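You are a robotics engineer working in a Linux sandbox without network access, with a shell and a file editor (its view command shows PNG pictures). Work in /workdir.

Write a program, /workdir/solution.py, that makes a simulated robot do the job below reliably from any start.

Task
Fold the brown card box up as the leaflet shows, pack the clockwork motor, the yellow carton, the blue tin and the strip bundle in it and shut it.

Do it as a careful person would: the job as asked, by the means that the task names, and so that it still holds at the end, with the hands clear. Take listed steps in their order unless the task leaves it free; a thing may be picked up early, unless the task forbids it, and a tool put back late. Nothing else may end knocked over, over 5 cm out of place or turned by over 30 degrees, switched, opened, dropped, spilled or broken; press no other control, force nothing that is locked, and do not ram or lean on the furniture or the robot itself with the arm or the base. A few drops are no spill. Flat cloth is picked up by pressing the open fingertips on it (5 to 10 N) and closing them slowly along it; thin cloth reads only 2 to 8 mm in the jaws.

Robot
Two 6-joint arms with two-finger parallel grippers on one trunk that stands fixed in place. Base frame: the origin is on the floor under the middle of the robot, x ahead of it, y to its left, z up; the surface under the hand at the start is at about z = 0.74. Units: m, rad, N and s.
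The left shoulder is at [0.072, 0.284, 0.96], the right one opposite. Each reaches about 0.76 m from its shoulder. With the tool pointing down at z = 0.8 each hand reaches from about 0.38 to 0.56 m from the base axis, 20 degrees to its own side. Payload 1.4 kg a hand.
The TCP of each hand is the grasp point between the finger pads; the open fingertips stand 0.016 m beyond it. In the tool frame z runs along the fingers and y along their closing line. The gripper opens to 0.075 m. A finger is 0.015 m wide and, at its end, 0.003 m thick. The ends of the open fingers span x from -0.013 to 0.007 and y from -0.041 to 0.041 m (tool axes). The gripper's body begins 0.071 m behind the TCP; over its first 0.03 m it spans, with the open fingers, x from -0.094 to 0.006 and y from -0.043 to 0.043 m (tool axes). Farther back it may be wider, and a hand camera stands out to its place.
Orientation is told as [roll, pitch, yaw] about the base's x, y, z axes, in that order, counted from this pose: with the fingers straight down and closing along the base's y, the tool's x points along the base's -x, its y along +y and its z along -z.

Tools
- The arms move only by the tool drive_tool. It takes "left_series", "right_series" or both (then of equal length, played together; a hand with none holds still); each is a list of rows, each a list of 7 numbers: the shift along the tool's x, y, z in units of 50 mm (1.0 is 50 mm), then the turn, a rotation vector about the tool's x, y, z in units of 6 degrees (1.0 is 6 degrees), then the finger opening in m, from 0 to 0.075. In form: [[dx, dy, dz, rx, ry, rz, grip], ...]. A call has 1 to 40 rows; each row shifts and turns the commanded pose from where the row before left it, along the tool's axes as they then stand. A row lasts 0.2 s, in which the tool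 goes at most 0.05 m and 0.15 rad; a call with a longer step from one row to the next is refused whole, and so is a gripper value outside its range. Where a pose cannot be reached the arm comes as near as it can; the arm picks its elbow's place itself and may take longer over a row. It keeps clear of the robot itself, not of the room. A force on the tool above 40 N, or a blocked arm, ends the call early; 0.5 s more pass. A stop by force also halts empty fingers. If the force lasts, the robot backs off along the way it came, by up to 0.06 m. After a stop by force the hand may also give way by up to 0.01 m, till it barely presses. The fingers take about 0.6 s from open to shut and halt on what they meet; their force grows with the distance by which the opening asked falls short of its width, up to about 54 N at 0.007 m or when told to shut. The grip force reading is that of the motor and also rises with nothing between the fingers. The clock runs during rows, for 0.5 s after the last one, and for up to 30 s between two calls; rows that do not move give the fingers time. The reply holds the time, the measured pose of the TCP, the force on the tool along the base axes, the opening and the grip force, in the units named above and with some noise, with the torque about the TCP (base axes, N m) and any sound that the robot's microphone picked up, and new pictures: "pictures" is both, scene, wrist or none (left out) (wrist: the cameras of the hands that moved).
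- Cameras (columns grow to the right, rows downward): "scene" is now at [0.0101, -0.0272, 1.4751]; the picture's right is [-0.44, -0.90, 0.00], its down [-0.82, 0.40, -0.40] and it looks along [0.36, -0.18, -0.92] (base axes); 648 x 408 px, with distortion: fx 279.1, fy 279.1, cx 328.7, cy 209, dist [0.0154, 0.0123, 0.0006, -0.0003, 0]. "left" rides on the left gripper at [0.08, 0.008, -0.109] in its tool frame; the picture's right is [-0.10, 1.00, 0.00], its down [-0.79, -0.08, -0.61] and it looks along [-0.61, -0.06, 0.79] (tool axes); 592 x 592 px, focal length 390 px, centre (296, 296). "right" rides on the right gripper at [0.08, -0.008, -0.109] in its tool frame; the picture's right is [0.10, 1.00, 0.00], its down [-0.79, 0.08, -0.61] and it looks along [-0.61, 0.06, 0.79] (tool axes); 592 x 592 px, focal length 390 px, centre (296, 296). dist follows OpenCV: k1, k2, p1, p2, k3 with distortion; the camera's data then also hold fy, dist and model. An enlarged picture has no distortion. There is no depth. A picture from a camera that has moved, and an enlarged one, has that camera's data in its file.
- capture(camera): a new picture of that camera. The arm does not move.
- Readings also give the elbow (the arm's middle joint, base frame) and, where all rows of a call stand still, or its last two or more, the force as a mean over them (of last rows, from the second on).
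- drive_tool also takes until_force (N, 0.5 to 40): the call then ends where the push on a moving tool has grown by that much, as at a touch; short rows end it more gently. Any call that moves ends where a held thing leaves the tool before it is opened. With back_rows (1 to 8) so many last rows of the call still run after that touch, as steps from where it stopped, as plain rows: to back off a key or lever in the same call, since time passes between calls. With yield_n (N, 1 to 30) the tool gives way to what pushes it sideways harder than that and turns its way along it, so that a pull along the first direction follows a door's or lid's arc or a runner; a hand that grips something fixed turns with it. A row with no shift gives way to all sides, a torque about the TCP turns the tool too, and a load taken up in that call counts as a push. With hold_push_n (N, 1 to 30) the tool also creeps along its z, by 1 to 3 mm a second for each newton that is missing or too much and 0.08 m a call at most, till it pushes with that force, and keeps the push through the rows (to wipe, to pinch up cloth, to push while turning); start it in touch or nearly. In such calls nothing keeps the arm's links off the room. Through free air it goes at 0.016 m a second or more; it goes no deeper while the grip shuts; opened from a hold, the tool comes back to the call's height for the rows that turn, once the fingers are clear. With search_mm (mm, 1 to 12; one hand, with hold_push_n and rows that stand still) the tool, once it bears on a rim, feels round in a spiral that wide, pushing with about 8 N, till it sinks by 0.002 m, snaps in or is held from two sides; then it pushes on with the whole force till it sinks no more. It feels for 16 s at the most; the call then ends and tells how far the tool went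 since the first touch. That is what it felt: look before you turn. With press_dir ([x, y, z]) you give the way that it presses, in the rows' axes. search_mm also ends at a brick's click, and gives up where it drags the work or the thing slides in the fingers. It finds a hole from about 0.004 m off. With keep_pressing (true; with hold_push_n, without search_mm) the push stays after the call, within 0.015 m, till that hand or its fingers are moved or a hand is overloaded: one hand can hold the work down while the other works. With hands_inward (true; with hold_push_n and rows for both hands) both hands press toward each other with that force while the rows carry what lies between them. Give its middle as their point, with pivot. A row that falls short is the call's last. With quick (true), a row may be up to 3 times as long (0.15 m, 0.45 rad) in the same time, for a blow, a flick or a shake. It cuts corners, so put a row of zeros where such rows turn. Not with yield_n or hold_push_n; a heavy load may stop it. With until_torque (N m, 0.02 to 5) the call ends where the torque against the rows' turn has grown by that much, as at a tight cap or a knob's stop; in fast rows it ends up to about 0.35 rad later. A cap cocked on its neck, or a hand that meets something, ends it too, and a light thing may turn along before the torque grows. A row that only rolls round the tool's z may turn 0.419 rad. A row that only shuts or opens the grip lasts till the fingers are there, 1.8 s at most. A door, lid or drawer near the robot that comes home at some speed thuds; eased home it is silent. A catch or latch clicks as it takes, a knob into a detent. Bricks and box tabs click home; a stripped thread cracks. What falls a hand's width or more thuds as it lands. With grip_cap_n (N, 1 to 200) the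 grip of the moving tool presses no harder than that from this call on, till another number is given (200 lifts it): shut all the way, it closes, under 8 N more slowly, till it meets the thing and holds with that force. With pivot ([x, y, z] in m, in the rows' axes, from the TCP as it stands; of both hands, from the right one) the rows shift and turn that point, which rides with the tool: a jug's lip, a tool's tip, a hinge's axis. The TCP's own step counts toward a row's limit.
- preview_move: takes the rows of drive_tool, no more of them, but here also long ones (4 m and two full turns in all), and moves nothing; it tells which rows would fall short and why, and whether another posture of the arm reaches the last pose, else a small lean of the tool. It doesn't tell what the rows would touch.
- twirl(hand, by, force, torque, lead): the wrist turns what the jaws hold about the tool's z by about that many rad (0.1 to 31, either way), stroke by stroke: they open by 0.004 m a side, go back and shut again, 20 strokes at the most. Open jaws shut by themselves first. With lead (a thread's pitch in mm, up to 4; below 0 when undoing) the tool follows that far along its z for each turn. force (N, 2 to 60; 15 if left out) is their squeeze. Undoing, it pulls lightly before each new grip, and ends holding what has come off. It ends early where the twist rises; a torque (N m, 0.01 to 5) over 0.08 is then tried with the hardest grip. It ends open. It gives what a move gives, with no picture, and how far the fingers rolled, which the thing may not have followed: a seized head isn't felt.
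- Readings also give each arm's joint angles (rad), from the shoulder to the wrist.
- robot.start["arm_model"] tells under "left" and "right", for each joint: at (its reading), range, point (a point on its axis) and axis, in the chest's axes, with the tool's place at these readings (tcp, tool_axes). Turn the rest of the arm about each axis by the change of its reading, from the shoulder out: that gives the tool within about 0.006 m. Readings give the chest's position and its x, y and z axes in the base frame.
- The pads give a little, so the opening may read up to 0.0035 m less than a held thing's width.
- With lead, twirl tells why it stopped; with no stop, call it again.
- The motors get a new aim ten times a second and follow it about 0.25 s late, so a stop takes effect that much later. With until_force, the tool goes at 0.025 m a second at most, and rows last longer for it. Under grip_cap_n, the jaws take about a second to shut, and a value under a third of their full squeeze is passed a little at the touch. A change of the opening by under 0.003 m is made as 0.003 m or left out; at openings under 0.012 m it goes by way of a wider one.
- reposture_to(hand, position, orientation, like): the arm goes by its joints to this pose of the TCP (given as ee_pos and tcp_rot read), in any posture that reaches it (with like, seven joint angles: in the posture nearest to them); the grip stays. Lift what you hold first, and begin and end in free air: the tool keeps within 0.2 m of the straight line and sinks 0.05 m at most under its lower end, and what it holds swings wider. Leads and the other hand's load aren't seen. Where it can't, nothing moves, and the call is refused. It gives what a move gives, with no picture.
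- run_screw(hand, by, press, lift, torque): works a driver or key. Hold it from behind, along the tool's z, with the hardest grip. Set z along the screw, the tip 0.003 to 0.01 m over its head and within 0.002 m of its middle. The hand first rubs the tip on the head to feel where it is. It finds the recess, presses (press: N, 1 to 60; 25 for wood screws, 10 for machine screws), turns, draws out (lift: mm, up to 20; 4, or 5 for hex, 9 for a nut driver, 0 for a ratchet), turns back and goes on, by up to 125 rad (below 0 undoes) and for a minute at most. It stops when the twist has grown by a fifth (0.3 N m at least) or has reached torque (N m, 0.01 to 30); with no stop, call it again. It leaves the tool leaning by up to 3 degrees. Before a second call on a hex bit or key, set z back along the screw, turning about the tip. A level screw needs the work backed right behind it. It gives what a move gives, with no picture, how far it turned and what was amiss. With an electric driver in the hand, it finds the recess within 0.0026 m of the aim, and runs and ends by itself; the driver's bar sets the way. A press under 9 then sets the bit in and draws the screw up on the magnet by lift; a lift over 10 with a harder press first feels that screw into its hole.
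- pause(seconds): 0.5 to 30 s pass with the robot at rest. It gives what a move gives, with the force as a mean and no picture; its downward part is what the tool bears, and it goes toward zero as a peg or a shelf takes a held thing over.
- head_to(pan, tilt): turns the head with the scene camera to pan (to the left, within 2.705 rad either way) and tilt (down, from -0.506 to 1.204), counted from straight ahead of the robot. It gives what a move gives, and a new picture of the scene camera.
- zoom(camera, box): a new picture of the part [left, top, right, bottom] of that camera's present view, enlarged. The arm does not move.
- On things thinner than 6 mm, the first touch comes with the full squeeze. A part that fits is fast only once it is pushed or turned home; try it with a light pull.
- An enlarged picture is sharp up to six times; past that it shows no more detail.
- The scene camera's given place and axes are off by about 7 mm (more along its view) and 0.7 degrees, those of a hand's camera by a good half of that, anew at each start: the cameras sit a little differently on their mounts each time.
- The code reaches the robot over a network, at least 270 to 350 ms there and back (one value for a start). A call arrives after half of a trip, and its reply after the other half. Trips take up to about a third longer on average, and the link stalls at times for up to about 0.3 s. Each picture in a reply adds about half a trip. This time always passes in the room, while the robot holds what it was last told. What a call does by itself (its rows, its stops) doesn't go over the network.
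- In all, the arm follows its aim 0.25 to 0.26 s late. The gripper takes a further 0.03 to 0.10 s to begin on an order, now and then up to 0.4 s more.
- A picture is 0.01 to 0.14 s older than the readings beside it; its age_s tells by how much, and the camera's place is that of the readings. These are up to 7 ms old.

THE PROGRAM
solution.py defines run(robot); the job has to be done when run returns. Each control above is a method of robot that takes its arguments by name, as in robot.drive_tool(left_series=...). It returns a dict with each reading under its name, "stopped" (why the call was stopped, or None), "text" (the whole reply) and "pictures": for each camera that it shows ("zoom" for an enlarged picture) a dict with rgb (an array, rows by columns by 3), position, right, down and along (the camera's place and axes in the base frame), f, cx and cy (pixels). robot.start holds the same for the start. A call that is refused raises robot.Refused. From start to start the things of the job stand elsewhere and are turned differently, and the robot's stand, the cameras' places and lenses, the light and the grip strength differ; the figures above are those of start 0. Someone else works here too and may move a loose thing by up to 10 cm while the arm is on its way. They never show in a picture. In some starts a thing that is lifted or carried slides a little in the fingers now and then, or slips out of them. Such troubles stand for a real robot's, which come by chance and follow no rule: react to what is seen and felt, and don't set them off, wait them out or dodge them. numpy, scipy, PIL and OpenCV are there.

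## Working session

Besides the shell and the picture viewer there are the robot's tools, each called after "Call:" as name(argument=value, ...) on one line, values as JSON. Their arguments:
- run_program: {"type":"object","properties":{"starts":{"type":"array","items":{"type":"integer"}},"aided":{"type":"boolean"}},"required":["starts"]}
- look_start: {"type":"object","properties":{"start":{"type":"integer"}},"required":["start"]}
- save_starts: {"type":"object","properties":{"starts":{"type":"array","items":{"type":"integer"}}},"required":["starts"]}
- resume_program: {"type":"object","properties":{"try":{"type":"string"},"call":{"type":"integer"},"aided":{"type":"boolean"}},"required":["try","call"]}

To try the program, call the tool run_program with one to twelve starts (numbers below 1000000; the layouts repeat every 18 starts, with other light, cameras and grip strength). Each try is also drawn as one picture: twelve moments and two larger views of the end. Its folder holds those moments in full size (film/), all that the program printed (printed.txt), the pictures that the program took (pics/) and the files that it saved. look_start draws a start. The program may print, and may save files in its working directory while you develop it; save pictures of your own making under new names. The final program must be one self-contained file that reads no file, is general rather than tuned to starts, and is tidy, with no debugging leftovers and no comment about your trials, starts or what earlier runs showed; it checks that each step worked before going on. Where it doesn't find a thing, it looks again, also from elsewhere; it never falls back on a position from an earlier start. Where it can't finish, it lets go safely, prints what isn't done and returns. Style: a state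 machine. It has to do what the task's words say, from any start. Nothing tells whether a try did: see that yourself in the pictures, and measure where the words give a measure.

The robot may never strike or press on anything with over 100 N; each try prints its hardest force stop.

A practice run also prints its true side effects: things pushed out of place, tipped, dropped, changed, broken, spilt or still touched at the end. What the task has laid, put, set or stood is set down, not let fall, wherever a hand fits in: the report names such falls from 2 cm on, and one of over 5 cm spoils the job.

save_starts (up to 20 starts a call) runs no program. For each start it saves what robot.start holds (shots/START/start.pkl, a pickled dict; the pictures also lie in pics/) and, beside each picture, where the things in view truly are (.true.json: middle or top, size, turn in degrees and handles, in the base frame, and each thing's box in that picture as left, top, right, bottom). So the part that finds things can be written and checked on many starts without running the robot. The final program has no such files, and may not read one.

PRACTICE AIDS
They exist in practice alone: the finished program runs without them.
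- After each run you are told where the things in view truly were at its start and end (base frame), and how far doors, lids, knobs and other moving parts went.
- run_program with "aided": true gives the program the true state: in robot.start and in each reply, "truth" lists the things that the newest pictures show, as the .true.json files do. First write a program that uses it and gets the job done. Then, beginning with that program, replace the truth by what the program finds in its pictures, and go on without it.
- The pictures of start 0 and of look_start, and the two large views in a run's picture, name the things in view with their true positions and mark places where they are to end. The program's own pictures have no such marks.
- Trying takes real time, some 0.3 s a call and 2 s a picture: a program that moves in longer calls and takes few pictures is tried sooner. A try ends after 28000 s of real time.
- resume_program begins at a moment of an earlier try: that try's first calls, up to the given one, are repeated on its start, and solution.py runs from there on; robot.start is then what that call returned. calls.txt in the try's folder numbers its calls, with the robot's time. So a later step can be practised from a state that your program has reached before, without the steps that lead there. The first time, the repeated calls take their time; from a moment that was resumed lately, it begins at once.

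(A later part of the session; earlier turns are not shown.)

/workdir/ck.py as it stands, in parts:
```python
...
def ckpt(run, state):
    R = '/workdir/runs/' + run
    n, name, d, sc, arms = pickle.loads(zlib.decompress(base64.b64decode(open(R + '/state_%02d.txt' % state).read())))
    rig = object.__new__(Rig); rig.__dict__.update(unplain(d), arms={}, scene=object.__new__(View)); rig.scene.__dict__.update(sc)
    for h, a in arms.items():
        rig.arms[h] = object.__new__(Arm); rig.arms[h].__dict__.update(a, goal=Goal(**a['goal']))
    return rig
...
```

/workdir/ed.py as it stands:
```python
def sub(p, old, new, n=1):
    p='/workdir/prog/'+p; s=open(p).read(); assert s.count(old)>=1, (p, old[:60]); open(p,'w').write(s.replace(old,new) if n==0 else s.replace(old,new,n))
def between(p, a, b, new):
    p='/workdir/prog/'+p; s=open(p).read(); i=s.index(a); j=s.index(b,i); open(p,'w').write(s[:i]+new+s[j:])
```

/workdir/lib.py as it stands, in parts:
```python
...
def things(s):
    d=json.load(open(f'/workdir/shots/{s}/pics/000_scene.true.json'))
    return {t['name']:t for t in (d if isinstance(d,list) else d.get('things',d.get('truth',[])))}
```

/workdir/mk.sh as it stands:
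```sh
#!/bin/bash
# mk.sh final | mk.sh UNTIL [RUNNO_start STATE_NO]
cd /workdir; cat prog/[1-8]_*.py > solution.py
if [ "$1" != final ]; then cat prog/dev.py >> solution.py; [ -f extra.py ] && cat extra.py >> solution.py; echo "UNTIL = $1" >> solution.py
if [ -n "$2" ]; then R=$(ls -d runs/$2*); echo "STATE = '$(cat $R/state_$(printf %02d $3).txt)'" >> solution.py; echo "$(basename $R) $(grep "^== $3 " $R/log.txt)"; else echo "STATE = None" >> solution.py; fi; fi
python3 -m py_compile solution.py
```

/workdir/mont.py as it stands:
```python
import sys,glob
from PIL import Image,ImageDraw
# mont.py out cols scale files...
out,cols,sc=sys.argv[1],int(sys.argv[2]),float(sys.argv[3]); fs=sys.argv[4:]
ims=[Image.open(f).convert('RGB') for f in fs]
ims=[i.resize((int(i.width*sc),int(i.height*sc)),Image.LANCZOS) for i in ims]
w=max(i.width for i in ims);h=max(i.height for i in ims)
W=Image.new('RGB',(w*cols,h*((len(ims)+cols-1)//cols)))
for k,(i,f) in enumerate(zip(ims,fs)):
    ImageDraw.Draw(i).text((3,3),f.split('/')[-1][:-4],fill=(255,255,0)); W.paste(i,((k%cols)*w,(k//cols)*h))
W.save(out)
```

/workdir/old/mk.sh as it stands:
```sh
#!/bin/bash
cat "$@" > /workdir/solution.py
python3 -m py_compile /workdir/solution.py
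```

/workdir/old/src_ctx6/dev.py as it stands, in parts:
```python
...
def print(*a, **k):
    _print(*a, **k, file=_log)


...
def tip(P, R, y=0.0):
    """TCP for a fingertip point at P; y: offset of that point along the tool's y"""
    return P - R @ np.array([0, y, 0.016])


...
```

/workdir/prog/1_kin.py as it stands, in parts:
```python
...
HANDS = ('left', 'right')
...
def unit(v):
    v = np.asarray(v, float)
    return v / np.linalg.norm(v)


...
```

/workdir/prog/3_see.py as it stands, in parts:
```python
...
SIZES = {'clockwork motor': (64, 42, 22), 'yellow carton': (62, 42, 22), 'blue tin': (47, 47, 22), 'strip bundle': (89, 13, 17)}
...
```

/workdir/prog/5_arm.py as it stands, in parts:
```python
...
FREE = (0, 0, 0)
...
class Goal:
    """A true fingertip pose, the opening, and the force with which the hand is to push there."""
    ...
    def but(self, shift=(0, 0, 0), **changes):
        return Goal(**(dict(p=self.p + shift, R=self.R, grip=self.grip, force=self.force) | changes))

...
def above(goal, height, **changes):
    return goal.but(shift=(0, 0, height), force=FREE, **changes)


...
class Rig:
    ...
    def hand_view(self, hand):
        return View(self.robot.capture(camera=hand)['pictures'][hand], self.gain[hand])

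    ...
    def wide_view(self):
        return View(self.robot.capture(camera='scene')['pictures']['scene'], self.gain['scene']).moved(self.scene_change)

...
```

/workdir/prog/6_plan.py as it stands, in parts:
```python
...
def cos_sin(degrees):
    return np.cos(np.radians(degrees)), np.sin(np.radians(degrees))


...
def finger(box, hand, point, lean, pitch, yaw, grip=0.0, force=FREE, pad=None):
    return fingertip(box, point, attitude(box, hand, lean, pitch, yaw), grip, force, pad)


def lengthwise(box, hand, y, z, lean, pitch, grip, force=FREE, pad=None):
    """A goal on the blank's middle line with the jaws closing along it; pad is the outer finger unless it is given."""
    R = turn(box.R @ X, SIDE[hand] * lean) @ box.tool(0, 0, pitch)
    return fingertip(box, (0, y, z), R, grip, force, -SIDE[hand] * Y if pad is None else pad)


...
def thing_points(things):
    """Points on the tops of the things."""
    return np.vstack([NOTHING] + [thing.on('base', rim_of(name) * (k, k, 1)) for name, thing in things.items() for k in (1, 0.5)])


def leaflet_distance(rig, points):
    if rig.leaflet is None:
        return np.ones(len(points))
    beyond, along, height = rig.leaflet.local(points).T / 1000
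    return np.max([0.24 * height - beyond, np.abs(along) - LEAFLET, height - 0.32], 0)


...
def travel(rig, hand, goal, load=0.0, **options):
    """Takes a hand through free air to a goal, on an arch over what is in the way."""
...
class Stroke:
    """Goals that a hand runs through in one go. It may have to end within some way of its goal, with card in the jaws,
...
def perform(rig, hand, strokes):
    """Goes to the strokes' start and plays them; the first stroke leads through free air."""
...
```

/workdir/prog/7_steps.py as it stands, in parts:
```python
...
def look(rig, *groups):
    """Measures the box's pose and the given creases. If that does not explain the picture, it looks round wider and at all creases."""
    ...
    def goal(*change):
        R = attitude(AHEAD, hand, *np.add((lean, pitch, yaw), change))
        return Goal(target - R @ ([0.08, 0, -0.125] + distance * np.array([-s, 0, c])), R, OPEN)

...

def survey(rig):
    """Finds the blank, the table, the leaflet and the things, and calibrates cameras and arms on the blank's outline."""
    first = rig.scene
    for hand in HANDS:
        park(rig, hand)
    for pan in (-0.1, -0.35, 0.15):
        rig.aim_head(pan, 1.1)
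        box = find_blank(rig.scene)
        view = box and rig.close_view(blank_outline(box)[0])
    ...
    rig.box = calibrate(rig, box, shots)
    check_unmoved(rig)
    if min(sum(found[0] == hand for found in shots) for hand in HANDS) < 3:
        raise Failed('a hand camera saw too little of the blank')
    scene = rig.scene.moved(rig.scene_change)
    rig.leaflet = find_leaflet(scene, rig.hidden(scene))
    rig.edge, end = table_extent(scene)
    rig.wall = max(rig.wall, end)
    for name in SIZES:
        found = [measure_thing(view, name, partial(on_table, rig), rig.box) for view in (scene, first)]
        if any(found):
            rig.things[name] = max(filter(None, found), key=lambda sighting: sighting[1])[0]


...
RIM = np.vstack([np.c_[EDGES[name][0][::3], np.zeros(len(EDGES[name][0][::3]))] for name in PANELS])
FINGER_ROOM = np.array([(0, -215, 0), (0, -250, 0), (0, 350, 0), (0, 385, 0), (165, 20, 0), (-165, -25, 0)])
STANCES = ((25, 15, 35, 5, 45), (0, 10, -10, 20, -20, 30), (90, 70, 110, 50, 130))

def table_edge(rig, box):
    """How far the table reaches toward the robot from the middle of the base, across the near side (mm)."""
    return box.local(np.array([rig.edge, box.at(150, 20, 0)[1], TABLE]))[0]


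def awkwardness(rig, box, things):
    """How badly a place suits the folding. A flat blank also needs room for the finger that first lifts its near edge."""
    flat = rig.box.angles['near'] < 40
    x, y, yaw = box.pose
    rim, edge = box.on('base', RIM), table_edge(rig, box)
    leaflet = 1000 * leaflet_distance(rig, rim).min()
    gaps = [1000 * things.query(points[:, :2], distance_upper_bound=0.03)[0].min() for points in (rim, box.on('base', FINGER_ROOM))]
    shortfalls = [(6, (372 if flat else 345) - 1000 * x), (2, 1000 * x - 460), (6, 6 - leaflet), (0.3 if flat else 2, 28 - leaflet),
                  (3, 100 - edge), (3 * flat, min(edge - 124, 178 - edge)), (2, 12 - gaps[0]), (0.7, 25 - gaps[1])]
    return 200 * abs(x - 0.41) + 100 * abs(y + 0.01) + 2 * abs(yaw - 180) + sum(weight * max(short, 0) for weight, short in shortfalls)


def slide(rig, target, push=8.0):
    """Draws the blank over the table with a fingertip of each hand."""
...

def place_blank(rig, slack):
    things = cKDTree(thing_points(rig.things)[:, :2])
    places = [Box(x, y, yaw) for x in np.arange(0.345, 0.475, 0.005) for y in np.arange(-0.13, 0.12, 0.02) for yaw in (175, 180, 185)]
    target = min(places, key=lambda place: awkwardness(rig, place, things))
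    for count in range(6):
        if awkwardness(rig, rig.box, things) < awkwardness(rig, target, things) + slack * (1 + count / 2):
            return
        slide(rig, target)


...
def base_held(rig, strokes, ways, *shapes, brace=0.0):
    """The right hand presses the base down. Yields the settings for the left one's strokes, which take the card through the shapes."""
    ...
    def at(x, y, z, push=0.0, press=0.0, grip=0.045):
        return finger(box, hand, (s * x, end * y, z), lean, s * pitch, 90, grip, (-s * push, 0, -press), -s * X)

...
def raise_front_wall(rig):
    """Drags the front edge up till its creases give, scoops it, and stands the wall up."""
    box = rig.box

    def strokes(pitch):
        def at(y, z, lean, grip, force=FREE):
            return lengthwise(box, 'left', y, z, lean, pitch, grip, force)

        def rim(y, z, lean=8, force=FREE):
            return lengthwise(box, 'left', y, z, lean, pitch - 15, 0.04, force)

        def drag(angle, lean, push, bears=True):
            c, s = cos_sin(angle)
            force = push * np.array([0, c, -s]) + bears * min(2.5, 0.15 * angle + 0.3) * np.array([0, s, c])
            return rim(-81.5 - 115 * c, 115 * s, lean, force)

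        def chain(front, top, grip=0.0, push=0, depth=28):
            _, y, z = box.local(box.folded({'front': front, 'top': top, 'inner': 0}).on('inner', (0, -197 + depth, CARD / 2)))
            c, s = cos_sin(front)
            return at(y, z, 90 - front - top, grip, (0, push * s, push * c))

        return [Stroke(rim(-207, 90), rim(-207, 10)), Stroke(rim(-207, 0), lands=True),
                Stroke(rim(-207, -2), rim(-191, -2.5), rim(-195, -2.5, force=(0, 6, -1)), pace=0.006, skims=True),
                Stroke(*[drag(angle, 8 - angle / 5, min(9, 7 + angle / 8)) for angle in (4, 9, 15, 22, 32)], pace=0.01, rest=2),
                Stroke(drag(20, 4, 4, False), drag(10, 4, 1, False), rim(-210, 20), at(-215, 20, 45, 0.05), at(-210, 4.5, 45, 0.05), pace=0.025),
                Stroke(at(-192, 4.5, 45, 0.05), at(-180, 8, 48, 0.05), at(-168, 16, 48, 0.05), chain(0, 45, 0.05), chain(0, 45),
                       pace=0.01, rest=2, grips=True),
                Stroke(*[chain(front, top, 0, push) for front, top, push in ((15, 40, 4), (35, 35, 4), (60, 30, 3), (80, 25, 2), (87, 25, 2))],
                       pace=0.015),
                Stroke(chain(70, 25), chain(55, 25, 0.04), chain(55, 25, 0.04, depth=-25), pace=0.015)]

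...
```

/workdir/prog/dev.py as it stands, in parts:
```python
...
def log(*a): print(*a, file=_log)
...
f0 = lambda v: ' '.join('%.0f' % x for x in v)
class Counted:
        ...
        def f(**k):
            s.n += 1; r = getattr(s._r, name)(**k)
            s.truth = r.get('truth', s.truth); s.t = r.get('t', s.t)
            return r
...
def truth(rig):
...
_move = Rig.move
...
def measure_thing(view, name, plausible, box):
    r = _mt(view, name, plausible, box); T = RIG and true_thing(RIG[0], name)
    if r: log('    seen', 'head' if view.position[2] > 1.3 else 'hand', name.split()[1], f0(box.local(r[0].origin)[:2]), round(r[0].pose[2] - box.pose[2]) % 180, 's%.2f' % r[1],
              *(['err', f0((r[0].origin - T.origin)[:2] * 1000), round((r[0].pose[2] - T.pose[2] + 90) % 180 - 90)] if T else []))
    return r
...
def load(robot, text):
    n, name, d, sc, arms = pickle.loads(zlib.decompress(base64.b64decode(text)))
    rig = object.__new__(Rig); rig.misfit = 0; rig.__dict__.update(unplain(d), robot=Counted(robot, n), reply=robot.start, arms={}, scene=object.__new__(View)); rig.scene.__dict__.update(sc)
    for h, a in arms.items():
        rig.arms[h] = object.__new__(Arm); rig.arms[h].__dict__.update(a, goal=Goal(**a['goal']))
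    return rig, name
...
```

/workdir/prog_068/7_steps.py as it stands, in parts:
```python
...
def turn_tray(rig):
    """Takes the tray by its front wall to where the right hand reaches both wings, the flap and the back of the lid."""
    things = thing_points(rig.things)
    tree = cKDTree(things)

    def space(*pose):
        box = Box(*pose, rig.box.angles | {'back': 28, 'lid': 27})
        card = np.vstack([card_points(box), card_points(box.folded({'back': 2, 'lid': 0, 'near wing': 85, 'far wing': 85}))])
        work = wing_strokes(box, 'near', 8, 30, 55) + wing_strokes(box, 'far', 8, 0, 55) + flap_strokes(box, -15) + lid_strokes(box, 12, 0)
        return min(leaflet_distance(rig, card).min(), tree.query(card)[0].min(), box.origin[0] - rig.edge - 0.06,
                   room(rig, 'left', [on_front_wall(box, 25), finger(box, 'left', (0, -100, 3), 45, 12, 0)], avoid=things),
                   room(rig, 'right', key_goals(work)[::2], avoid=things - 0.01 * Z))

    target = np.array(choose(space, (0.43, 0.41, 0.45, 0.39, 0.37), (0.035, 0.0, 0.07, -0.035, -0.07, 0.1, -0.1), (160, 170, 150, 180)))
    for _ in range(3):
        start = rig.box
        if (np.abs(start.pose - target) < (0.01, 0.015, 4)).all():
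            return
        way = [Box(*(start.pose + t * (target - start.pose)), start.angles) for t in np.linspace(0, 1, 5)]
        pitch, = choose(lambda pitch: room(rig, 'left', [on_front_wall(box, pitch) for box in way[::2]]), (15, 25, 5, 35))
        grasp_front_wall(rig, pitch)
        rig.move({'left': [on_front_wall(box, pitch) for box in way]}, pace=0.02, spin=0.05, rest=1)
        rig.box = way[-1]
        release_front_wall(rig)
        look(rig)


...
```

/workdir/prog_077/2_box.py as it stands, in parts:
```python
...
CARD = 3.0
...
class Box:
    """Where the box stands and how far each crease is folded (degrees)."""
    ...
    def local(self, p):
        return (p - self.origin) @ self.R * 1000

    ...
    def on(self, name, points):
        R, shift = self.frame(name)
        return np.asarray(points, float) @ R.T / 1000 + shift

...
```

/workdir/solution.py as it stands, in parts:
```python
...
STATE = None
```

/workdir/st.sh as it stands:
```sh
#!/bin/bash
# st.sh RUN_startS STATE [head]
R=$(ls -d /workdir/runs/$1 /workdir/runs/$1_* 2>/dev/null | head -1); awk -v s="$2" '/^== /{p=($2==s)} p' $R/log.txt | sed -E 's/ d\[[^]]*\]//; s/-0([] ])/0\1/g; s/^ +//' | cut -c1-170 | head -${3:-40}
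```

```bash
cd /workdir && cat > extra.py <<'E'

def edge_of(rig):
    T = truth(rig); B = Box(*T.pose, {k: v for k, v in T.seen.items() if k in ('front', 'top', 'inner')})
    return rig.box.local(B.on('inner', (0, -197, 0))), [round(T.seen.get(k, -99), 1) for k in ('front', 'top', 'inner')]
def trial(rig, lean, push, x=0, pitch=0, pace=0.01, top=12, steps=(1, 2, 4, 8, 12), low=-2.5):
    box = rig.box; A = rig.arms['left']
    def rim(y, z, force=FREE):
        return lengthwise(box, 'left', y, z, lean, pitch, 0.04, force).but(shift=box.R @ X * x / 1000)
    def drag(angle, push):
        c, s = cos_sin(angle)
        return rim(-81.5 - 115 * c, 115 * s, push * np.array([0, c, -s]) + min(2.5, 0.15 * angle + 0.3) * np.array([0, s, c]))
    def say():
        e, a = edge_of(rig); tip = box.local(A.p - np.sign(A.R[:, 1] @ box.R @ Y) * 0.02 * A.R[:, 1])
        return '[%.1f %.1f|%.1f F%s]' % (tip[1] - e[1], tip[2] - e[2], e[2], f0((A.force @ box.R)[1:]))
    mv = lambda *g, **k: _move(rig, {'left': list(g)}, **k)
    mv(rim(-212, 30), rim(-210, 6))
    mv(rim(-210, -2), rim(-191, low), rim(-195, low, (0, push, -1)), pace=0.006); out = [say()]
    for a in steps:
        mv(drag(a, push), pace=pace); out.append(say())
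    mv(drag(4, 2), rim(-205, 12), rim(-212, 30))
    log('T lean', lean, 'push', push, 'x', x, 'pitch', pitch, *out, edge_of(rig)[1])
def run(robot):
    rig, name = load(robot, STATE); look(rig)
    box = rig.box
    rim = lambda y, z: lengthwise(box, 'left', y, z, 8, 0, 0.04)
    strokes = lambda p: [Stroke(rim(-207, 90), rim(-207, 10)), Stroke(rim(-207, 0), lands=True)]
    try:
        with base_held(rig, strokes, ((15,),), {'front': 0}) as way:
            perform(rig, 'left', strokes(0))
            rig.hand_view('left')
            for k in TRIALS: trial(rig, **k)
    except Exception: log(traceback.format_exc()[-600:])
TRIALS = [dict(lean=l, push=p) for l in (8, 0, -6, 20, 35) for p in (4, 7, 11)] + [dict(lean=8, push=7, pitch=p) for p in (10, -10)]
E
./mk.sh 99 078_start51 8
```

```text
078_start51 == 8 raise the front wall call 173 t417
```

Call:
resume_program(try="078_start51", call=173, aided=true)

```text
start 51: the program ran to its end; ended at 643 s after 152 calls; force stops 0; side effects: none; picture: runs/079_start51/film.png
truly, at the start (base frame, m): brown card box middle [0.453, 0.123, 0.741], turned 174.0 degrees; clockwork motor middle [0.454, -0.298, 0.751], turned 84.0 degrees; brown card box inside top [0.453, 0.121, 0.743], turned 174.0 degrees; yellow carton middle [0.294, 0.391, 0.751], turned 88.0 degrees; blue tin middle [0.412, 0.488, 0.751], turned 62.0 degrees; strip bundle middle [0.297, -0.243, 0.748], turned -63.0 degrees; brown card box right front ear middle [0.345, 0.242, 0.741], turned to -0.0 degrees (shut 90.0, open 0.0); brown card box right lid wing middle [0.324, -0.082, 0.741], turned to 0.0 degrees (shut 90.0, open 0.0); brown card box right back ear middle [0.324, 0.028, 0.741], turned to 0.0 degrees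 (shut 90.0, open 0.0); brown card box wall top middle [0.467, 0.262, 0.741], turned to -0.0 degrees (shut 90.0, open 0.0); brown card box inner wall middle [0.47, 0.293, 0.741], turned to -0.0 degrees (shut 90.0, open 0.0); brown card box front wall middle [0.464, 0.232, 0.741], turned to -0.0 degrees (shut 90.0, open 0.0); brown card box right side middle [0.334, 0.135, 0.741], turned to 0.0 degrees (shut 90.0, open 0.0); brown card box lid middle [0.432, -0.089, 0.741], turned to 0.0 degrees (shut 90.0, open 0.0); brown card box back wall middle [0.442, 0.014, 0.741], turned to -0.0 degrees (shut 90.0, open 0.0); brown card box lid flap middle [0.422, -0.188, 0.741], turned to 0.0 degrees (shut 90.0, open 0.0)
truly, at the end (base frame, m): brown card box middle [0.427, 0.064, 0.741], turned 179.0 degrees; clockwork motor middle [0.451, -0.308, 0.751], turned 84.0 degrees; brown card box inside top [0.427, 0.062, 0.743], turned 179.0 degrees; yellow carton middle [0.294, 0.391, 0.751], turned 88.0 degrees; blue tin middle [0.412, 0.488, 0.751], turned 62.0 degrees; strip bundle middle [0.297, -0.243, 0.748], turned -63.0 degrees; brown card box inner wall middle [0.431, 0.235, 0.743], turned to 1.1 degrees (shut 90.0, open 0.0); brown card box right front ear middle [0.365, 0.144, 0.77], turned to 90.1 degrees (shut 90.0, open 0.0); brown card box wall top middle [0.43, 0.204, 0.742], turned to 1.0 degrees (shut 90.0, open 0.0); brown card box front wall middle [0.43, 0.173, 0.742], turned to 0.2 degrees (shut 90.0, open 0.0); brown card box lid flap middle [0.419, -0.248, 0.742], turned to -0.0 degrees (shut 90.0, open 0.0); brown card box left front ear middle [0.493, 0.141, 0.771], turned to 88.5 degrees (shut 90.0, open 0.0); brown card box right side middle [0.334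, 0.067, 0.769], turned to 87.2 degrees (shut 90.0, open 0.0); brown card box right lid wing middle [0.313, -0.15, 0.742], turned to 0.0 degrees (shut 90.0, open 0.0); brown card box lid middle [0.421, -0.149, 0.742], turned to -1.1 degrees (shut 90.0, open 0.0); brown card box left side middle [0.52, 0.062, 0.769], turned to 85.5 degrees (shut 90.0, open 0.0)
truly, parts that move: brown card box right front ear turns from 90 (shut) to 0 (open) degrees: -0 at the start, -46.9 to 156.4 on the way, 90.1 at the end; brown card box right lid wing turns from 90 (shut) to 0 (open) degrees: 0 at the start, 0 to 0.1 on the way, 0 at the end; brown card box right back ear turns from 90 (shut) to 0 (open) degrees: 0 at the start, -46.8 to 0 on the way, -20.8 at the end; brown card box wall top turns from 90 (shut) to 0 (open) degrees: -0 at the start, -0.1 to 7.8 on the way, 1 at the end; brown card box inner wall turns from 90 (shut) to 0 (open) degrees: -0 at the start, -0 to 7.2 on the way, 1.1 at the end; brown card box front wall turns from 90 (shut) to 0 (open) degrees: -0 at the start, -0 to 9.2 on the way, 0.2 at the end; brown card box right side turns from 90 (shut) to 0 (open) degrees: 0 at the start, 0 to 151.8 on the way, 87.2 at the end; brown card box lid turns from 90 (shut) to 0 (open) degrees: 0 at the start, -1.1 to 3.3 on the way, -1.1 at the end
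```

```bash
cd /workdir && grep -E '^T|bias|Trace|Error' runs/079_start51/log.txt | sed 's/x 0 //; s/pitch 0 //' | cut -c1-200
```

```text
    bias left -1.1
T lean 8 push 4 [1.9 0.1|0.0 F4 -2] [1.8 0.1|0.0 F4 1] [1.7 -0.0|0.8 F4 2] [1.8 0.0|5.6 F4 2] [1.7 -0.1|13.9 F4 2] [1.8 -0.3|22.5 F4 2] [0.1, 0.9, 1.0]
T lean 8 push 7 [2.2 -1.8|2.1 F7 -2] [2.1 -2.0|2.1 F7 1] [1.3 -2.2|2.3 F7 2] [1.4 -2.1|6.9 F7 2] [1.2 -2.3|16.1 F7 2] [1.3 -2.3|25.2 F7 1] [0.2, 1.0, 1.1]
T lean 8 push 11 [1.4 -2.8|2.9 F11 -2] [1.6 -2.5|3.7 F11 1] [1.5 -2.9|3.7 F11 2] [1.9 -2.5|7.2 F10 2] [1.2 -3.0|16.0 F11 2] [1.1 -3.1|25.5 F11 1] [0.1, 0.9, 1.0]
T lean 0 push 4 [1.4 2.5|0.0 F4 -3] [3.4 2.7|0.0 F3 0] [15.9 2.8|0.0 F1 1] [17.1 5.2|0.0 F1 2] [19.9 14.3|0.0 F0 1] [22.6 23.0|0.0 F0 1] [0.0, -0.0, 0.0]
T lean 0 push 7 [20.5 3.1|-0.1 F4 -3] [29.5 2.8|-0.1 F1 -0] [34.1 3.3|-0.1 F1 1] [35.0 5.6|-0.1 F1 2] [35.7 13.6|-0.1 F1 2] [39.5 21.3|-0.1 F0 2] [0.0, -0.1, 0.0]
T lean 0 push 11 [44.4 3.3|-0.0 F4 -3] [55.7 3.6|-0.0 F1 0] [57.2 3.6|-0.0 F1 1] [57.8 5.7|-0.0 F0 2] [59.1 14.1|-0.0 F0 1] [61.9 22.2|-0.0 F0 1] [0.0, -0.1, 0.1]
T lean -6 push 4 [-0.3 7.3|-0.0 F4 -5] [14.7 4.9|-0.0 F1 -1] [16.0 4.7|-0.0 F1 -0] [18.0 5.1|-0.0 F1 1] [20.1 11.9|-0.0 F1 2] [23.6 22.2|-0.0 F0 1] [0.0, -0.1, 0.1]
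T lean -6 push 7 [27.2 3.3|0.1 F2 -4] [30.0 2.8|0.0 F2 -1] [30.1 2.5|0.0 F2 0] [35.5 3.8|0.0 F1 1] [36.7 10.5|0.0 F1 2] [40.3 19.2|0.0 F0 2] [-0.0, -0.0, 0.0]
T lean -6 push 11 [39.0 2.9|0.0 F5 -4] [44.2 3.1|0.0 F3 -1] [55.5 3.0|0.0 F1 -0] [58.1 2.6|0.0 F0 2] [59.8 9.8|0.0 F0 2] [62.2 18.0|0.0 F0 2] [-0.0, 0.0, -0.0]
T lean 20 push 4 [1.2 0.5|0.0 F4 -2] [1.3 0.4|0.6 F3 1] [1.1 0.3|0.6 F3 2] [1.0 0.1|4.3 F3 2] [1.3 0.3|13.7 F3 2] [11.1 23.0|1.3 F2 2] [0.0, 0.6, 0.7]
T lean 20 push 7 [1.2 -1.0|1.1 F7 -2] [1.1 -0.8|1.7 F6 1] [1.3 -1.2|2.3 F6 2] [1.3 -1.1|4.3 F6 3] [1.3 -1.3|13.2 F6 2] [1.7 -1.4|23.4 F6 2] [0.2, 1.0, 1.1]
T lean 20 push 11 [1.8 -2.2|2.1 F11 -2] [0.9 -1.7|2.1 F10 2] [0.9 -2.0|2.1 F10 2] [0.9 -1.8|6.3 F10 2] [1.0 -2.5|14.8 F10 2] [1.5 -2.7|23.6 F10 2] [0.3, 1.0, 1.1]
T lean 35 push 4 [1.8 -2.2|2.7 F4 -1] [2.8 -4.3|5.1 F2 2] [3.5 -4.1|5.9 F2 2] [3.2 -4.1|9.9 F2 2] [3.5 -4.8|18.9 F2 2] [3.3 -4.5|27.8 F2 2] [0.1, 0.9, 1.0]
T lean 35 push 7 [1.5 -1.3|1.7 F7 -1] [1.4 -1.5|1.9 F6 2] [1.5 -1.7|2.1 F5 2] [1.5 -1.6|6.5 F5 2] [0.5 -1.9|15.1 F6 2] [0.3 -1.6|23.8 F6 2] [0.0, 0.8, 0.9]
T lean 35 push 11 [0.9 -1.3|1.7 F11 -1] [0.9 -1.8|2.3 F10 2] [0.8 -2.0|2.3 F9 2] [1.0 -1.6|5.7 F9 2] [1.4 -2.0|13.8 F9 2] [1.2 -2.1|22.7 F10 2] [-0.0, 0.8, 0.9]
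T lean 8 push 7 pitch 10 [1.0 -0.5|1.7 F7 -2] [1.1 -0.5|1.7 F6 2] [1.1 -0.5|1.7 F6 3] [0.8 -0.2|5.7 F6 2] [0.9 -0.7|13.2 F6 3] [1.2 -1.0|22.3 F6 2] [0.1, 0.9, 1.0]
T lean 8 push 7 pitch -10 [1.3 -1.2|2.1 F6 -2] [1.1 -1.0|2.1 F6 1] [1.3 -1.1|2.9 F6 2] [1.2 -1.0|6.5 F6 2] [1.2 -1.5|15.5 F6 2] [1.1 -1.3|22.5 F6 2] [0.2, 1.0, 1.1]
```

```bash
cd /workdir && python3 - <<'E'
from ed import *
sub('7_steps.py', '''        return [Stroke(rim(-207, 90), rim(-207, 10)), Stroke(rim(-207, 0), lands=True),
                Stroke(rim(-207, -2), rim(-191, -2.5), rim(-195, -2.5, force=(0, 6, -1)), pace=0.006, skims=True),
''', '''        catch = Stroke(rim(-207, -2), rim(-191, -2.5), rim(-195, -2.5, force=(0, 6, -1)), pace=0.006, skims=True)
        return [Stroke(rim(-207, 90), rim(-207, 10)), Stroke(rim(-207, 0), lands=True), catch,
                Stroke(drag(4, 8, 6), drag(12, 8, 6), drag(4, 8, 2), rim(-205, 12), rim(-208, 6), pace=0.008), catch,
''')
sub('7_steps.py', '''    """Drags the front edge up till its creases give, scoops it, and stands the wall up."""''', '''    """Eases the front edge off the table, drags it up till its creases give, scoops it, and stands the wall up."""''')
E
rm extra.py; ./st.sh 078_start62 1 200 | grep -E 'room|look|FAIL' ; for s in 2 3; do ./st.sh 078_start62 $s 200 | grep -E 'room|look|FAIL'; done; ls runs/078_start62/film; python3 mont.py /tmp/a.png 2 1 runs/078_start62/pics/000_scene.png $(ls runs/078_start62/pics/*_scene.png | sed -n 2p)
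```

```text
room: edge 0.150 wall 0.48 leaflet [0.55, -0.04, -1.5] {'motor': [426.0, -526.0, 80.0], 'carton': [351.0, 230.0, 168.0], 'tin': [442.0, 311.0, 131.0], 'bundle': [287.0, -
look 37 [351. -35. 188.] NS4 FS0 m0 | 1 0 0 
look 55 [367.  43. 184.]  m0 | 0 1 -1 
look 69 [372.  60. 182.]  m0 | 1 1 0 
look 92 [379.  54. 182.] NS68 FS20 m2 | 0 2 0 FS25 NS67
look 93 [379.  54. 182.] NS68 FS20 m1 | 0 2 0 FS25 NS67
look 109 [379.  54. 183.] NS68 FS86 m1 | 0 2 -1 FS85 NS67
look 110 [379.  54. 183.] NS68 FS86 m2 | 0 1 -1 FS85 NS67
look 125 [381.  54. 182.] NS89 FS88 m2 | 2 1 0 FS85 NS85
00_0s.png
01_24s.png
02_64s.png
03_92s.png
04_118s.png
05_149s.png
06_215s.png
07_285s.png
08_353s.png
09_441s.png
10_618s.png
11_688s.png
```

View /tmp/a.png

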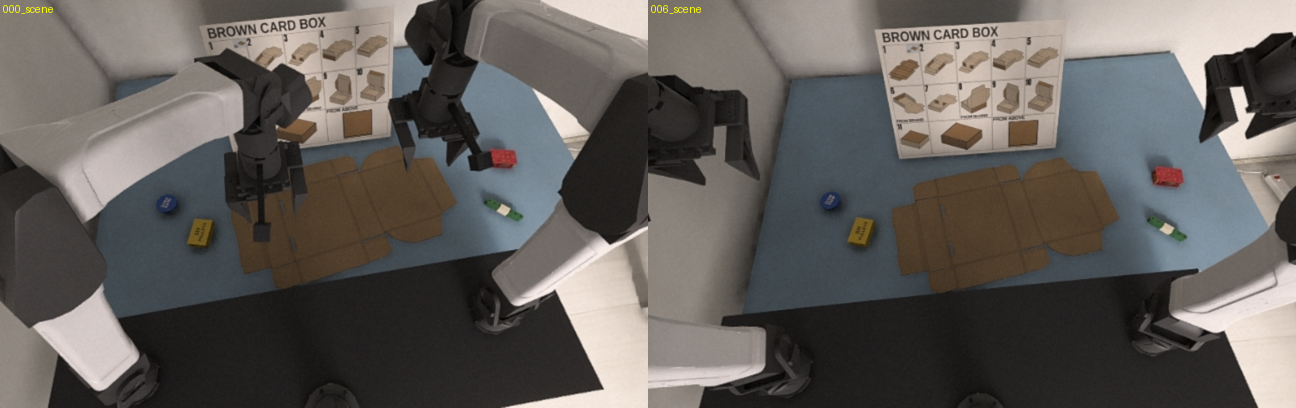

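```bash
cd /workdir && python3 - <<'E'
from ed import *
sub('7_steps.py', '''FINGER_ROOM = np.array([(0, -215, 0), (0, -250, 0), (0, 350, 0), (0, 385, 0), (165, 20, 0), (-165, -25, 0)])
''', '''BLANK_ROOM = ((155, -148, 148), (142, 0, 290), (100, -208, 344))
FINGER_ROOM = ((30, -262, 0), (175, -50, 45))
''')
sub('7_steps.py', '''def awkwardness(rig, box, things):''', '''def intrusion(points, areas):
    """How deep points lie in the areas (mm); an area is half its width and its two ends along the blank."""
    half, low, high = np.transpose(areas)
    return np.min([half - np.abs(points[:, :1]), points[:, 1:2] - low, high - points[:, 1:2]], 0).max(initial=0)


def awkwardness(rig, box, things):''')
between('7_steps.py', "    gaps = [1000 * things.query", "    return 200 * abs(x - 0.41)", '''    shortfalls = [(6, (372 if flat else 345) - 1000 * x), (2, 1000 * x - 460), (6, 6 - leaflet), (0.3 if flat else 2, 28 - leaflet),
                  (3, 100 - edge), (3 * flat, min(edge - 124, 178 - edge)),
                  (0.6, intrusion(box.local(things), BLANK_ROOM)), (1.5, intrusion(box.local(things), FINGER_ROOM))]
''')
sub('7_steps.py', "things = cKDTree(thing_points(rig.things)[:, :2])\n    places", "things = thing_points(rig.things)\n    places")
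sub('7_steps.py', '''    for name in SIZES:
        found = [measure_thing(view, name, partial(on_table, rig), rig.box) for view in (scene, first)]
        if any(found):
            rig.things[name] = max(filter(None, found), key=lambda sighting: sighting[1])[0]
''', '''    note_things(rig, scene, first)
''')
sub('7_steps.py', '''def survey(rig):''', '''def note_things(rig, *views):
    for name in SIZES:
        found = [measure_thing(view, name, partial(on_table, rig), rig.box) for view in views]
        if any(found):
            rig.things[name] = max(filter(None, found), key=lambda sighting: sighting[1])[0]


def survey(rig):''')
sub('7_steps.py', '''def place_blank(rig, slack):
''', '''def place_blank(rig, slack):
    """Slides the blank to a better place, unless the best one is better by less than the slack."""
    note_things(rig, rig.wide_view())
''')
E
cat > /tmp/t.py <<'E'
from ck import *
L={0:'078_start54',1:'077_start19',2:'078_start38',3:'078_start57',4:'078_start40',5:'077_start41',6:'078_start42',7:'078_start43',8:'078_start62',9:'077_start45',10:'078_start46',11:'078_start47',12:'077_start30',13:'078_start67',14:'077_start32',15:'078_start51',16:'078_start70',17:'077_start35'}
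for k,r in L.items():
    rig=ckpt(r,1); things=thing_points(rig.things)
    places = [Box(x, y, yaw) for x in np.arange(0.345, 0.475, 0.005) for y in np.arange(-0.13, 0.12, 0.02) for yaw in (175, 180, 185)]
    out=[]
    for flat in (1,0):
        rig.box.angles['near']=0 if flat else 67
        t=min(places,key=lambda p:awkwardness(rig,p,things))
        if flat: t0=t
        out.append('%s a%.0f(%.0f) in%.0f/%.0f lf%.0f e%.0f'%((t.pose*[1000,1000,1]).round().astype(int).tolist(),awkwardness(rig,t,things),awkwardness(rig,rig.box if flat else t0,things),intrusion(t.local(things),BLANK_ROOM),intrusion(t.local(things),FINGER_ROOM),1000*leaflet_distance(rig,t.on('base',RIM)).min(),table_edge(rig,t)))
    print(k,(rig.box.pose*[1000,1000,1]).round().astype(int).tolist(),*out,sep=' | ')
E
PYTHONPATH=. python3 /tmp/t.py; cp /tmp/t.py t_place.py
```

```text
Traceback (most recent call last):
  File "/tmp/t.py", line 1, in <module>
    from ck import *
  File "/workdir/ck.py", line 5, in <module>
    exec(src)
    ~~~~^^^^^
  File "<string>", line 6, in <module>
ModuleNotFoundError: No module named 'cv2'
```

```bash
cd /workdir && ./st.sh 078_start54 1 400 | grep -vE '^(s |~ )' | grep -nE 'look|choose arrange|choose raise|FAIL|#' | cut -c1-200 | head -30
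```

```text
3:look 37 [ 296. -151.  206.] NS0 FS0 m0 | -2 0 0 NS0
16:look 55 [ 332. -119.  194.]  m0 | 0 1 -1 
27:look 71 [ 336. -116.  193.]  m0 | -1 1 0 
38:look 87 [ 340. -115.  191.]  m0 | 0 1 -1 
50:look 104 [ 344. -115.  190.]  m0 | 0 2 -1 
62:look 121 [ 347. -114.  189.]  m0 | 0 1 -1 
74:look 138 [ 349. -113.  189.]  m0 | 0 1 0 
75:!choose arrange:rbody@15 [35, 3] -5 0.7s
76:choose arrange [-20, 25, 10, 90] 24 0.1s
81:# right hand out of reach, approached as far as the arm can: row 4 (row 4: the arm would meet the robot's body; short by 0.019 m and 0.0 rad)
82:!FAIL raise the near side a move was cut short: out of reach
88:look 153 [ 349. -113.  189.] NS6 FS0 m0 | 0 1 0 
100:look 170 [ 350. -113.  189.]  m0 | -1 2 -1 
111:look 186 [ 351. -113.  188.]  m0 | 0 1 -1 
123:look 203 [ 352. -112.  188.]  m0 | -1 1 0 
135:look 220 [ 355. -112.  187.]  m0 | -1 2 -1 
148:look 238 [ 357. -111.  186.]  m0 | 0 1 0 
158:look 253 [ 357. -112.  186.]  m0 | 0 1 0 
159:!choose arrange:rbody@4 [35, 3] 2 0.7s
160:choose arrange [-20, 25, 10, 90] 23 0.1s
166:# right hand out of reach, approached as far as the arm can: row 1 (row 1: the arm would meet the robot's body; short by 0.012 m and 0.017 rad)
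167:!FAIL raise the near side a move was cut short: out of reach
173:look 269 [ 357. -111.  186.] NS5 FS0 m0 | 0 1 0 
183:look 284 [ 357. -111.  186.]  m0 | 0 1 0 
193:look 299 [ 358. -111.  186.]  m0 | 0 1 0 
203:look 314 [ 359. -111.  185.]  m0 | 0 1 0 
213:look 329 [ 359. -111.  185.]  m0 | 0 2 -1 
223:look 344 [ 360. -111.  185.]  m0 | -1 2 -1 
233:look 359 [ 360. -111.  185.]  m0 | 0 1 -1 
234:choose arrange [35, 3] 4 0.5s
```

```bash
cd /workdir && python3 t_place.py; ./st.sh 078_start54 1 45 | sed -n '2,38p' | grep -vE '^(s |~ )' | cut -c1-150
```

```text
0 | [297, -151, 206] | [375, -110, 180] a18(569) in2/0 lf37 e225 | [375, -110, 180] a18(18) in2/0 lf37 e225
1 | [481, 68, 209] | [410, 70, 180] a9(124) in0/0 lf156 e124 | [410, 70, 180] a8(8) in0/0 lf156 e124
2 | [451, -76, 188] | [405, -10, 180] a1(52) in0/0 lf185 e121 | [410, -10, 180] a0(1) in0/0 lf180 e126
3 | [474, -94, 155] | [405, -50, 180] a5(120) in0/0 lf103 e121 | [425, -10, 180] a3(5) in0/0 lf83 e141
4 | [484, 88, 160] | [445, 90, 180] a17(187) in0/0 lf116 e112 | [445, 90, 180] a17(17) in0/0 lf116 e112
5 | [409, -10, 190] | [420, -10, 180] a2(59) in0/0 lf45 e182 | [415, -10, 180] a1(2) in0/0 lf50 e177
6 | [349, -141, 212] | [410, -50, 180] a4(233) in0/0 lf42 e260 | [410, -50, 180] a4(4) in0/0 lf42 e260
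7 | [473, -9, 193] | [435, -10, 180] a5(136) in0/0 lf135 e102 | [435, -10, 180] a5(5) in0/0 lf135 e102
8 | [351, -35, 188] | [375, -70, 180] a14(175) in0/0 lf26 e225 | [370, -70, 180] a14(18) in0/0 lf31 e220
9 | [410, -27, 143] | [410, -30, 180] a2(87) in0/0 lf38 e260 | [410, -30, 180] a2(2) in0/0 lf38 e260
10 | [378, -37, 150] | [415, -70, 180] a7(144) in0/0 lf42 e181 | [410, -70, 180] a6(7) in0/0 lf47 e176
11 | [433, -61, 167] | [405, -70, 180] a7(110) in0/0 lf106 e121 | [420, -30, 180] a4(7) in0/0 lf90 e136
12 | [424, -46, 191] | [405, -10, 180] a1(97) in0/0 lf166 e121 | [410, -10, 180] a0(1) in0/0 lf161 e126
13 | [293, 21, 194] | [375, -30, 180] a14(606) in0/0 lf10 e225 | [350, -10, 180] a12(45) in0/0 lf30 e200
14 | [501, -90, 151] | [400, -30, 180] a4(201) in0/0 lf167 e120 | [410, -30, 180] a2(4) in0/0 lf157 e130
15 | [453, 123, 174] | [415, 70, 180] a11(33) in3/0 lf53 e181 | [410, 70, 180] a10(11) in3/0 lf56 e176
16 | [266, -3, 200] | [375, -10, 175] a22(730) in0/0 lf11 e224 | [345, -10, 180] a13(52) in0/0 lf29 e195
17 | [359, -109, 187] | [405, -10, 180] a2(115) in0/0 lf24 e255 | [400, -10, 180] a4(9) in3/0 lf29 e250
room: edge 0.150 wall 0.43 leaflet [0.555, -0.28, -6.0] {'motor': [272.0, -537.0, 12.0], 'carton': [507.0, 88.0, 61.0], 'tin': [277.0, 196.0, 119.0], 
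look 37 [ 296. -151.  206.] NS0 FS0 m0 | -2 0 0 NS0
choose slide [25, 0, 90] 21 0.0s
choose slide [25, 0, 70] 24 0.1s
. 39 l[0 -40 28]e[0 1 3]F[0 0 -1] | -2 0 0 
. 41 r[-2 197 27]e[0 1 2]F[0 0 -1] | -2 0 0 
. 43 l[1 -38 12]e[1 2 7]F[0 1 -11] r[-3 198 6]e[-1 2 1]F[0 0 -8] | -2 0 0 
. 44 l[-93 -42 9]e[14 -2 4]F[-6 1 -10] r[-11 180 6]e[-6 6 1]F[0 -4 -8] | -40 -11 -10 
. 45 l[-103 -41 8]e[16 -6 3]F[-6 1 -10] r[-11 177 6]e[-10 7 1]F[0 -4 -8] | -43 -12 -11 
. 46 l[-107 -41 8]e[15 -10 3]F[-6 2 -11] r[-10 176 6]e[-14 8 1]F[1 -4 -7] | -46 -13 -12 
. 47 l[-107 -41 8]e[14 -14 3]F[-6 2 -11] r[-10 176 6]e[-18 8 1]F[1 -3 -7] | -46 -13 -12 
. 48 l[-107 -41 8]e[13 -18 3]F[-6 3 -12] r[-10 176 6]e[-22 8 1]F[2 -3 -6] | -46 -13 -12 
. 49 l[-107 -41 8]e[12 -23 3]F[-5 3 -12] r[-9 176 6]e[-25 9 1]F[2 -3 -6] | -46 -13 -12 
. 50 l[-106 -42 93]e[1 -1 -5]F[0 -1 1] r[-8 175 94]e[1 -1 -2]F[0 0 1] | -46 -13 -12 
look 55 [ 332. -119.  194.]  m0 | 0 1 -1 
choose slide [25, 0, 90] 58 0.0s
choose slide [15, 0, 90] 26 0.1s
. 57 l[-1 -41 27]e[-1 0 2]F[0 0 -1] | 0 1 -1 
. 59 r[0 195 25]e[0 0 1]F[0 0 -1] | 0 1 -1 
. 61 l[-1 -40 11]e[-1 1 6]F[0 1 -10] r[1 196 5]e[1 1 1]F[-1 0 -9] | 0 1 -1 
. 62 l[-36 -39 9]e[18 -2 4]F[-6 1 -10] r[-1 194 5]e[-6 3 1]F[2 -2 -8] | -3 1 -1 
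. 63 l[-55 -37 8]e[18 -3 3]F[-6 1 -10] r[0 194 5]e[-12 5 1]F[3 -2 -6] | -4 1 -2 
. 64 l[-56 -37 8]e[16 -4 3]F[-6 1 -10] r[2 193 5]e[-16 6 1]F[3 -2 -6] | -4 1 -2 
. 65 l[-57 -37 8]e[13 -6 3]F[-5 1 -10] r[6 192 5]e[-17 6 1]F[3 -2 -6] | -5 0 -2 
. 66 l[-56 -38 94]e[1 -1 -4]F[0 0 1] r[8 192 94]e[2 0 -2]F[0 0 1] | -5 0 -2 
```

```bash
cd /workdir && cat > extra.py <<'E'

def trial(rig, stance, push, grip, way):
    box = rig.box; T0 = truth(rig); ys = {'left': -45, 'right': 200}
    g = {h: finger(T0, h, (0, ys[h], CARD), *stance, grip, force=(0, 0, -push)) for h in HANDS}
    _move(rig, {h: [above(g[h], 0.04), above(g[h], 0.015)] for h in HANDS})
    _move(rig, {h: [above(g[h], 0.002), g[h]] for h in HANDS}, pace=0.012)
    p0 = {h: rig.arms[h].p for h in HANDS}; T0 = truth(rig); w = np.array(way, float)
    _move(rig, {h: [g[h].but(force=g[h].force + 0.5 * push * unit(w)), g[h].but(shift=w, force=g[h].force + 0.5 * push * unit(w))] for h in HANDS}, pace=0.012, rest=1)
    T1 = truth(rig)
    log('T', stance, push, grip, way, *['%s finger %.0f card %.0f F[%s] z%.0f' % (h[0], (rig.arms[h].p - p0[h]) @ unit(w) * 1000, (T1.at(0, ys[h], 0) - T0.at(0, ys[h], 0)) @ unit(w) * 1000, f0(rig.arms[h].force), (rig.arms[h].p - g[h].p)[2] * 1000) for h in HANDS])
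    _move(rig, {h: [Goal(a.p + height * Z, a.goal.R, grip) for height in (0.003, 0.04)] for h, a in rig.arms.items()}, pace=0.02)
def run(robot):
    rig, name = load(robot, STATE); look(rig)
    try:
        slide(rig, Box(0.375, -0.11, 180))
        for h, y in (('left', -45), ('right', 200)): travel(rig, h, finger(rig.box, h, (0, y, 70), 15, 0, 90))
        for k in TRIALS: trial(rig, *k)
    except Exception: log(traceback.format_exc()[-600:])
TRIALS = [(s, p, g, (d * 0.025, 0, 0)) for s, p, g in (((25, 0, 90), 8, 0), ((0, 0, 90), 8, 0), ((0, 0, 90), 8, 0.03), ((8, 0, 90), 8, 0), ((0, 0, 0), 8, 0), ((20, 0, 0), 8, 0), ((25, 0, 90), 16, 0), ((0, 0, 90), 4, 0), ((0, 10, 90), 8, 0), ((-8, 0, 90), 8, 0)) for d in (1, -1)]
E
./mk.sh 99 078_start54 1
```

```text
078_start54 == 1 raise the near side call 36 t63
```

Call:
resume_program(try="078_start54", call=36, aided=true)

```text
start 54: the program ran to its end; ended at 157 s after 43 calls; force stops 1, the hardest at 40 N; side effects: none; picture: runs/080_start54/film.png
truly, at the start (base frame, m): brown card box middle [0.297, -0.152, 0.741], turned -154.0 degrees; clockwork motor middle [0.271, -0.538, 0.751], turned 14.0 degrees; brown card box inside top [0.298, -0.154, 0.743], turned -154.0 degrees; yellow carton middle [0.513, 0.089, 0.751], turned 65.0 degrees; blue tin middle [0.27, 0.195, 0.751], turned 128.0 degrees; strip bundle middle [0.391, -0.525, 0.748], turned 58.0 degrees; brown card box wall top middle [0.237, -0.026, 0.741], turned to -0.0 degrees (shut 90.0, open 0.0); brown card box inner wall middle [0.223, 0.002, 0.741], turned to -0.0 degrees (shut 90.0, open 0.0); brown card box front wall middle [0.25, -0.054, 0.741], turned to -0.0 degrees (shut 90.0, open 0.0); brown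 card box right back ear middle [0.236, -0.301, 0.741], turned to 0.0 degrees (shut 90.0, open 0.0); brown card box right lid wing middle [0.293, -0.394, 0.741], turned to 0.0 degrees (shut 90.0, open 0.0); brown card box left front ear middle [0.358, -0.004, 0.741], turned to -0.0 degrees (shut 90.0, open 0.0); brown card box back wall middle [0.344, -0.251, 0.741], turned to -0.0 degrees (shut 90.0, open 0.0); brown card box lid middle [0.389, -0.345, 0.741], turned to 0.0 degrees (shut 90.0, open 0.0); brown card box right side middle [0.19, -0.204, 0.741], turned to 0.0 degrees (shut 90.0, open 0.0); brown card box left side middle [0.405, -0.101, 0.741], turned to 0.0 degrees (shut 90.0, open 0.0)
truly, at the end (base frame, m): brown card box middle [0.356, -0.125, 0.742], turned -165.0 degrees; clockwork motor middle [0.271, -0.538, 0.751], turned 14.0 degrees; brown card box inside top [0.356, -0.126, 0.743], turned -165.0 degrees; yellow carton middle [0.513, 0.089, 0.751], turned 65.0 degrees; blue tin middle [0.27, 0.195, 0.751], turned 128.0 degrees; strip bundle middle [0.391, -0.525, 0.748], turned 58.0 degrees; brown card box lid middle [0.411, -0.331, 0.741], turned to -0.0 degrees (shut 90.0, open 0.0); brown card box front wall middle [0.328, -0.019, 0.742], turned to 0.0 degrees (shut 90.0, open 0.0); brown card box back wall middle [0.384, -0.23, 0.742], turned to 0.0 degrees (shut 90.0, open 0.0); brown card box wall top middle [0.32, 0.011, 0.742], turned to -0.0 degrees (shut 90.0, open 0.0); brown card box right lid wing middle [0.308, -0.362, 0.742], turned to 0.1 degrees (shut 90.0, open 0.0); brown card box left lid wing middle [0.517, -0.306, 0.742], turned to 0.2 degrees (shut 90.0, open 0.0); brown card box lid flap middle [0.437, -0.427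, 0.742], turned to 0.1 degrees (shut 90.0, open 0.0); brown card box left side middle [0.471, -0.094, 0.742], turned to 0.0 degrees (shut 90.0, open 0.0); brown card box inner wall middle [0.312, 0.04, 0.742], turned to -0.0 degrees (shut 90.0, open 0.0); brown card box left front ear middle [0.443, 0.01, 0.742], turned to 0.0 degrees (shut 90.0, open 0.0)
truly, parts that move: brown card box wall top turns from 90 (shut) to 0 (open) degrees: -0 at the start, -0 to -0 on the way, -0 at the end; brown card box inner wall turns from 90 (shut) to 0 (open) degrees: -0 at the start, -0 to -0 on the way, -0 at the end; brown card box front wall turns from 90 (shut) to 0 (open) degrees: -0 at the start, -0 to -0 on the way, 0 at the end; brown card box right back ear turns from 90 (shut) to 0 (open) degrees: 0 at the start, 0 to 0 on the way, 0 at the end; brown card box right lid wing turns from 90 (shut) to 0 (open) degrees: 0 at the start, 0 to 0.1 on the way, 0.1 at the end; brown card box left front ear turns from 90 (shut) to 0 (open) degrees: -0 at the start, -0 to -0 on the way, 0 at the end; brown card box back wall turns from 90 (shut) to 0 (open) degrees: -0 at the start, -0 to -0 on the way, 0 at the end; brown card box lid turns from 90 (shut) to 0 (open) degrees: 0 at the start, 0 to 0 on the way, -0 at the end
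```

```bash
cd /workdir && grep -E '^T|Trace|Error|Failed' runs/080_start54/log.txt | sed -E 's/-0([] ])/0\1/g' | cut -c1-200
```

```text
T (25, 0, 90) 8 0 (0.025, 0, 0) l finger 25 card 20 F[4 -1 -10] z4 r finger 26 card 20 F[4 0 -8] z1
T (25, 0, 90) 8 0 (-0.025, 0, 0) l finger 15 card 11 F[-5 0 -9] z7 r finger 15 card 15 F[-4 0 -8] z1
T (0, 0, 90) 8 0 (0.025, 0, 0) l finger 24 card 18 F[4 0 -9] z4 r finger 35 card 22 F[3 0 -7] z0
T (0, 0, 90) 8 0 (-0.025, 0, 0) l finger 21 card 16 F[-4 0 -9] z6 r finger 22 card 20 F[-4 0 -8] z1
T (0, 0, 90) 8 0.03 (0.025, 0, 0) l finger 25 card 17 F[4 0 -9] z4 r finger 25 card 21 F[5 0 -9] z-0
    raise Failed('a move was cut short: ' + stop)
<run_path>.Failed: a move was cut short: stopped in row 4 (left hand): the force on the tool passed its limit at 40 N (the readings are from after the stop); the commanded pose is now the measured one
```

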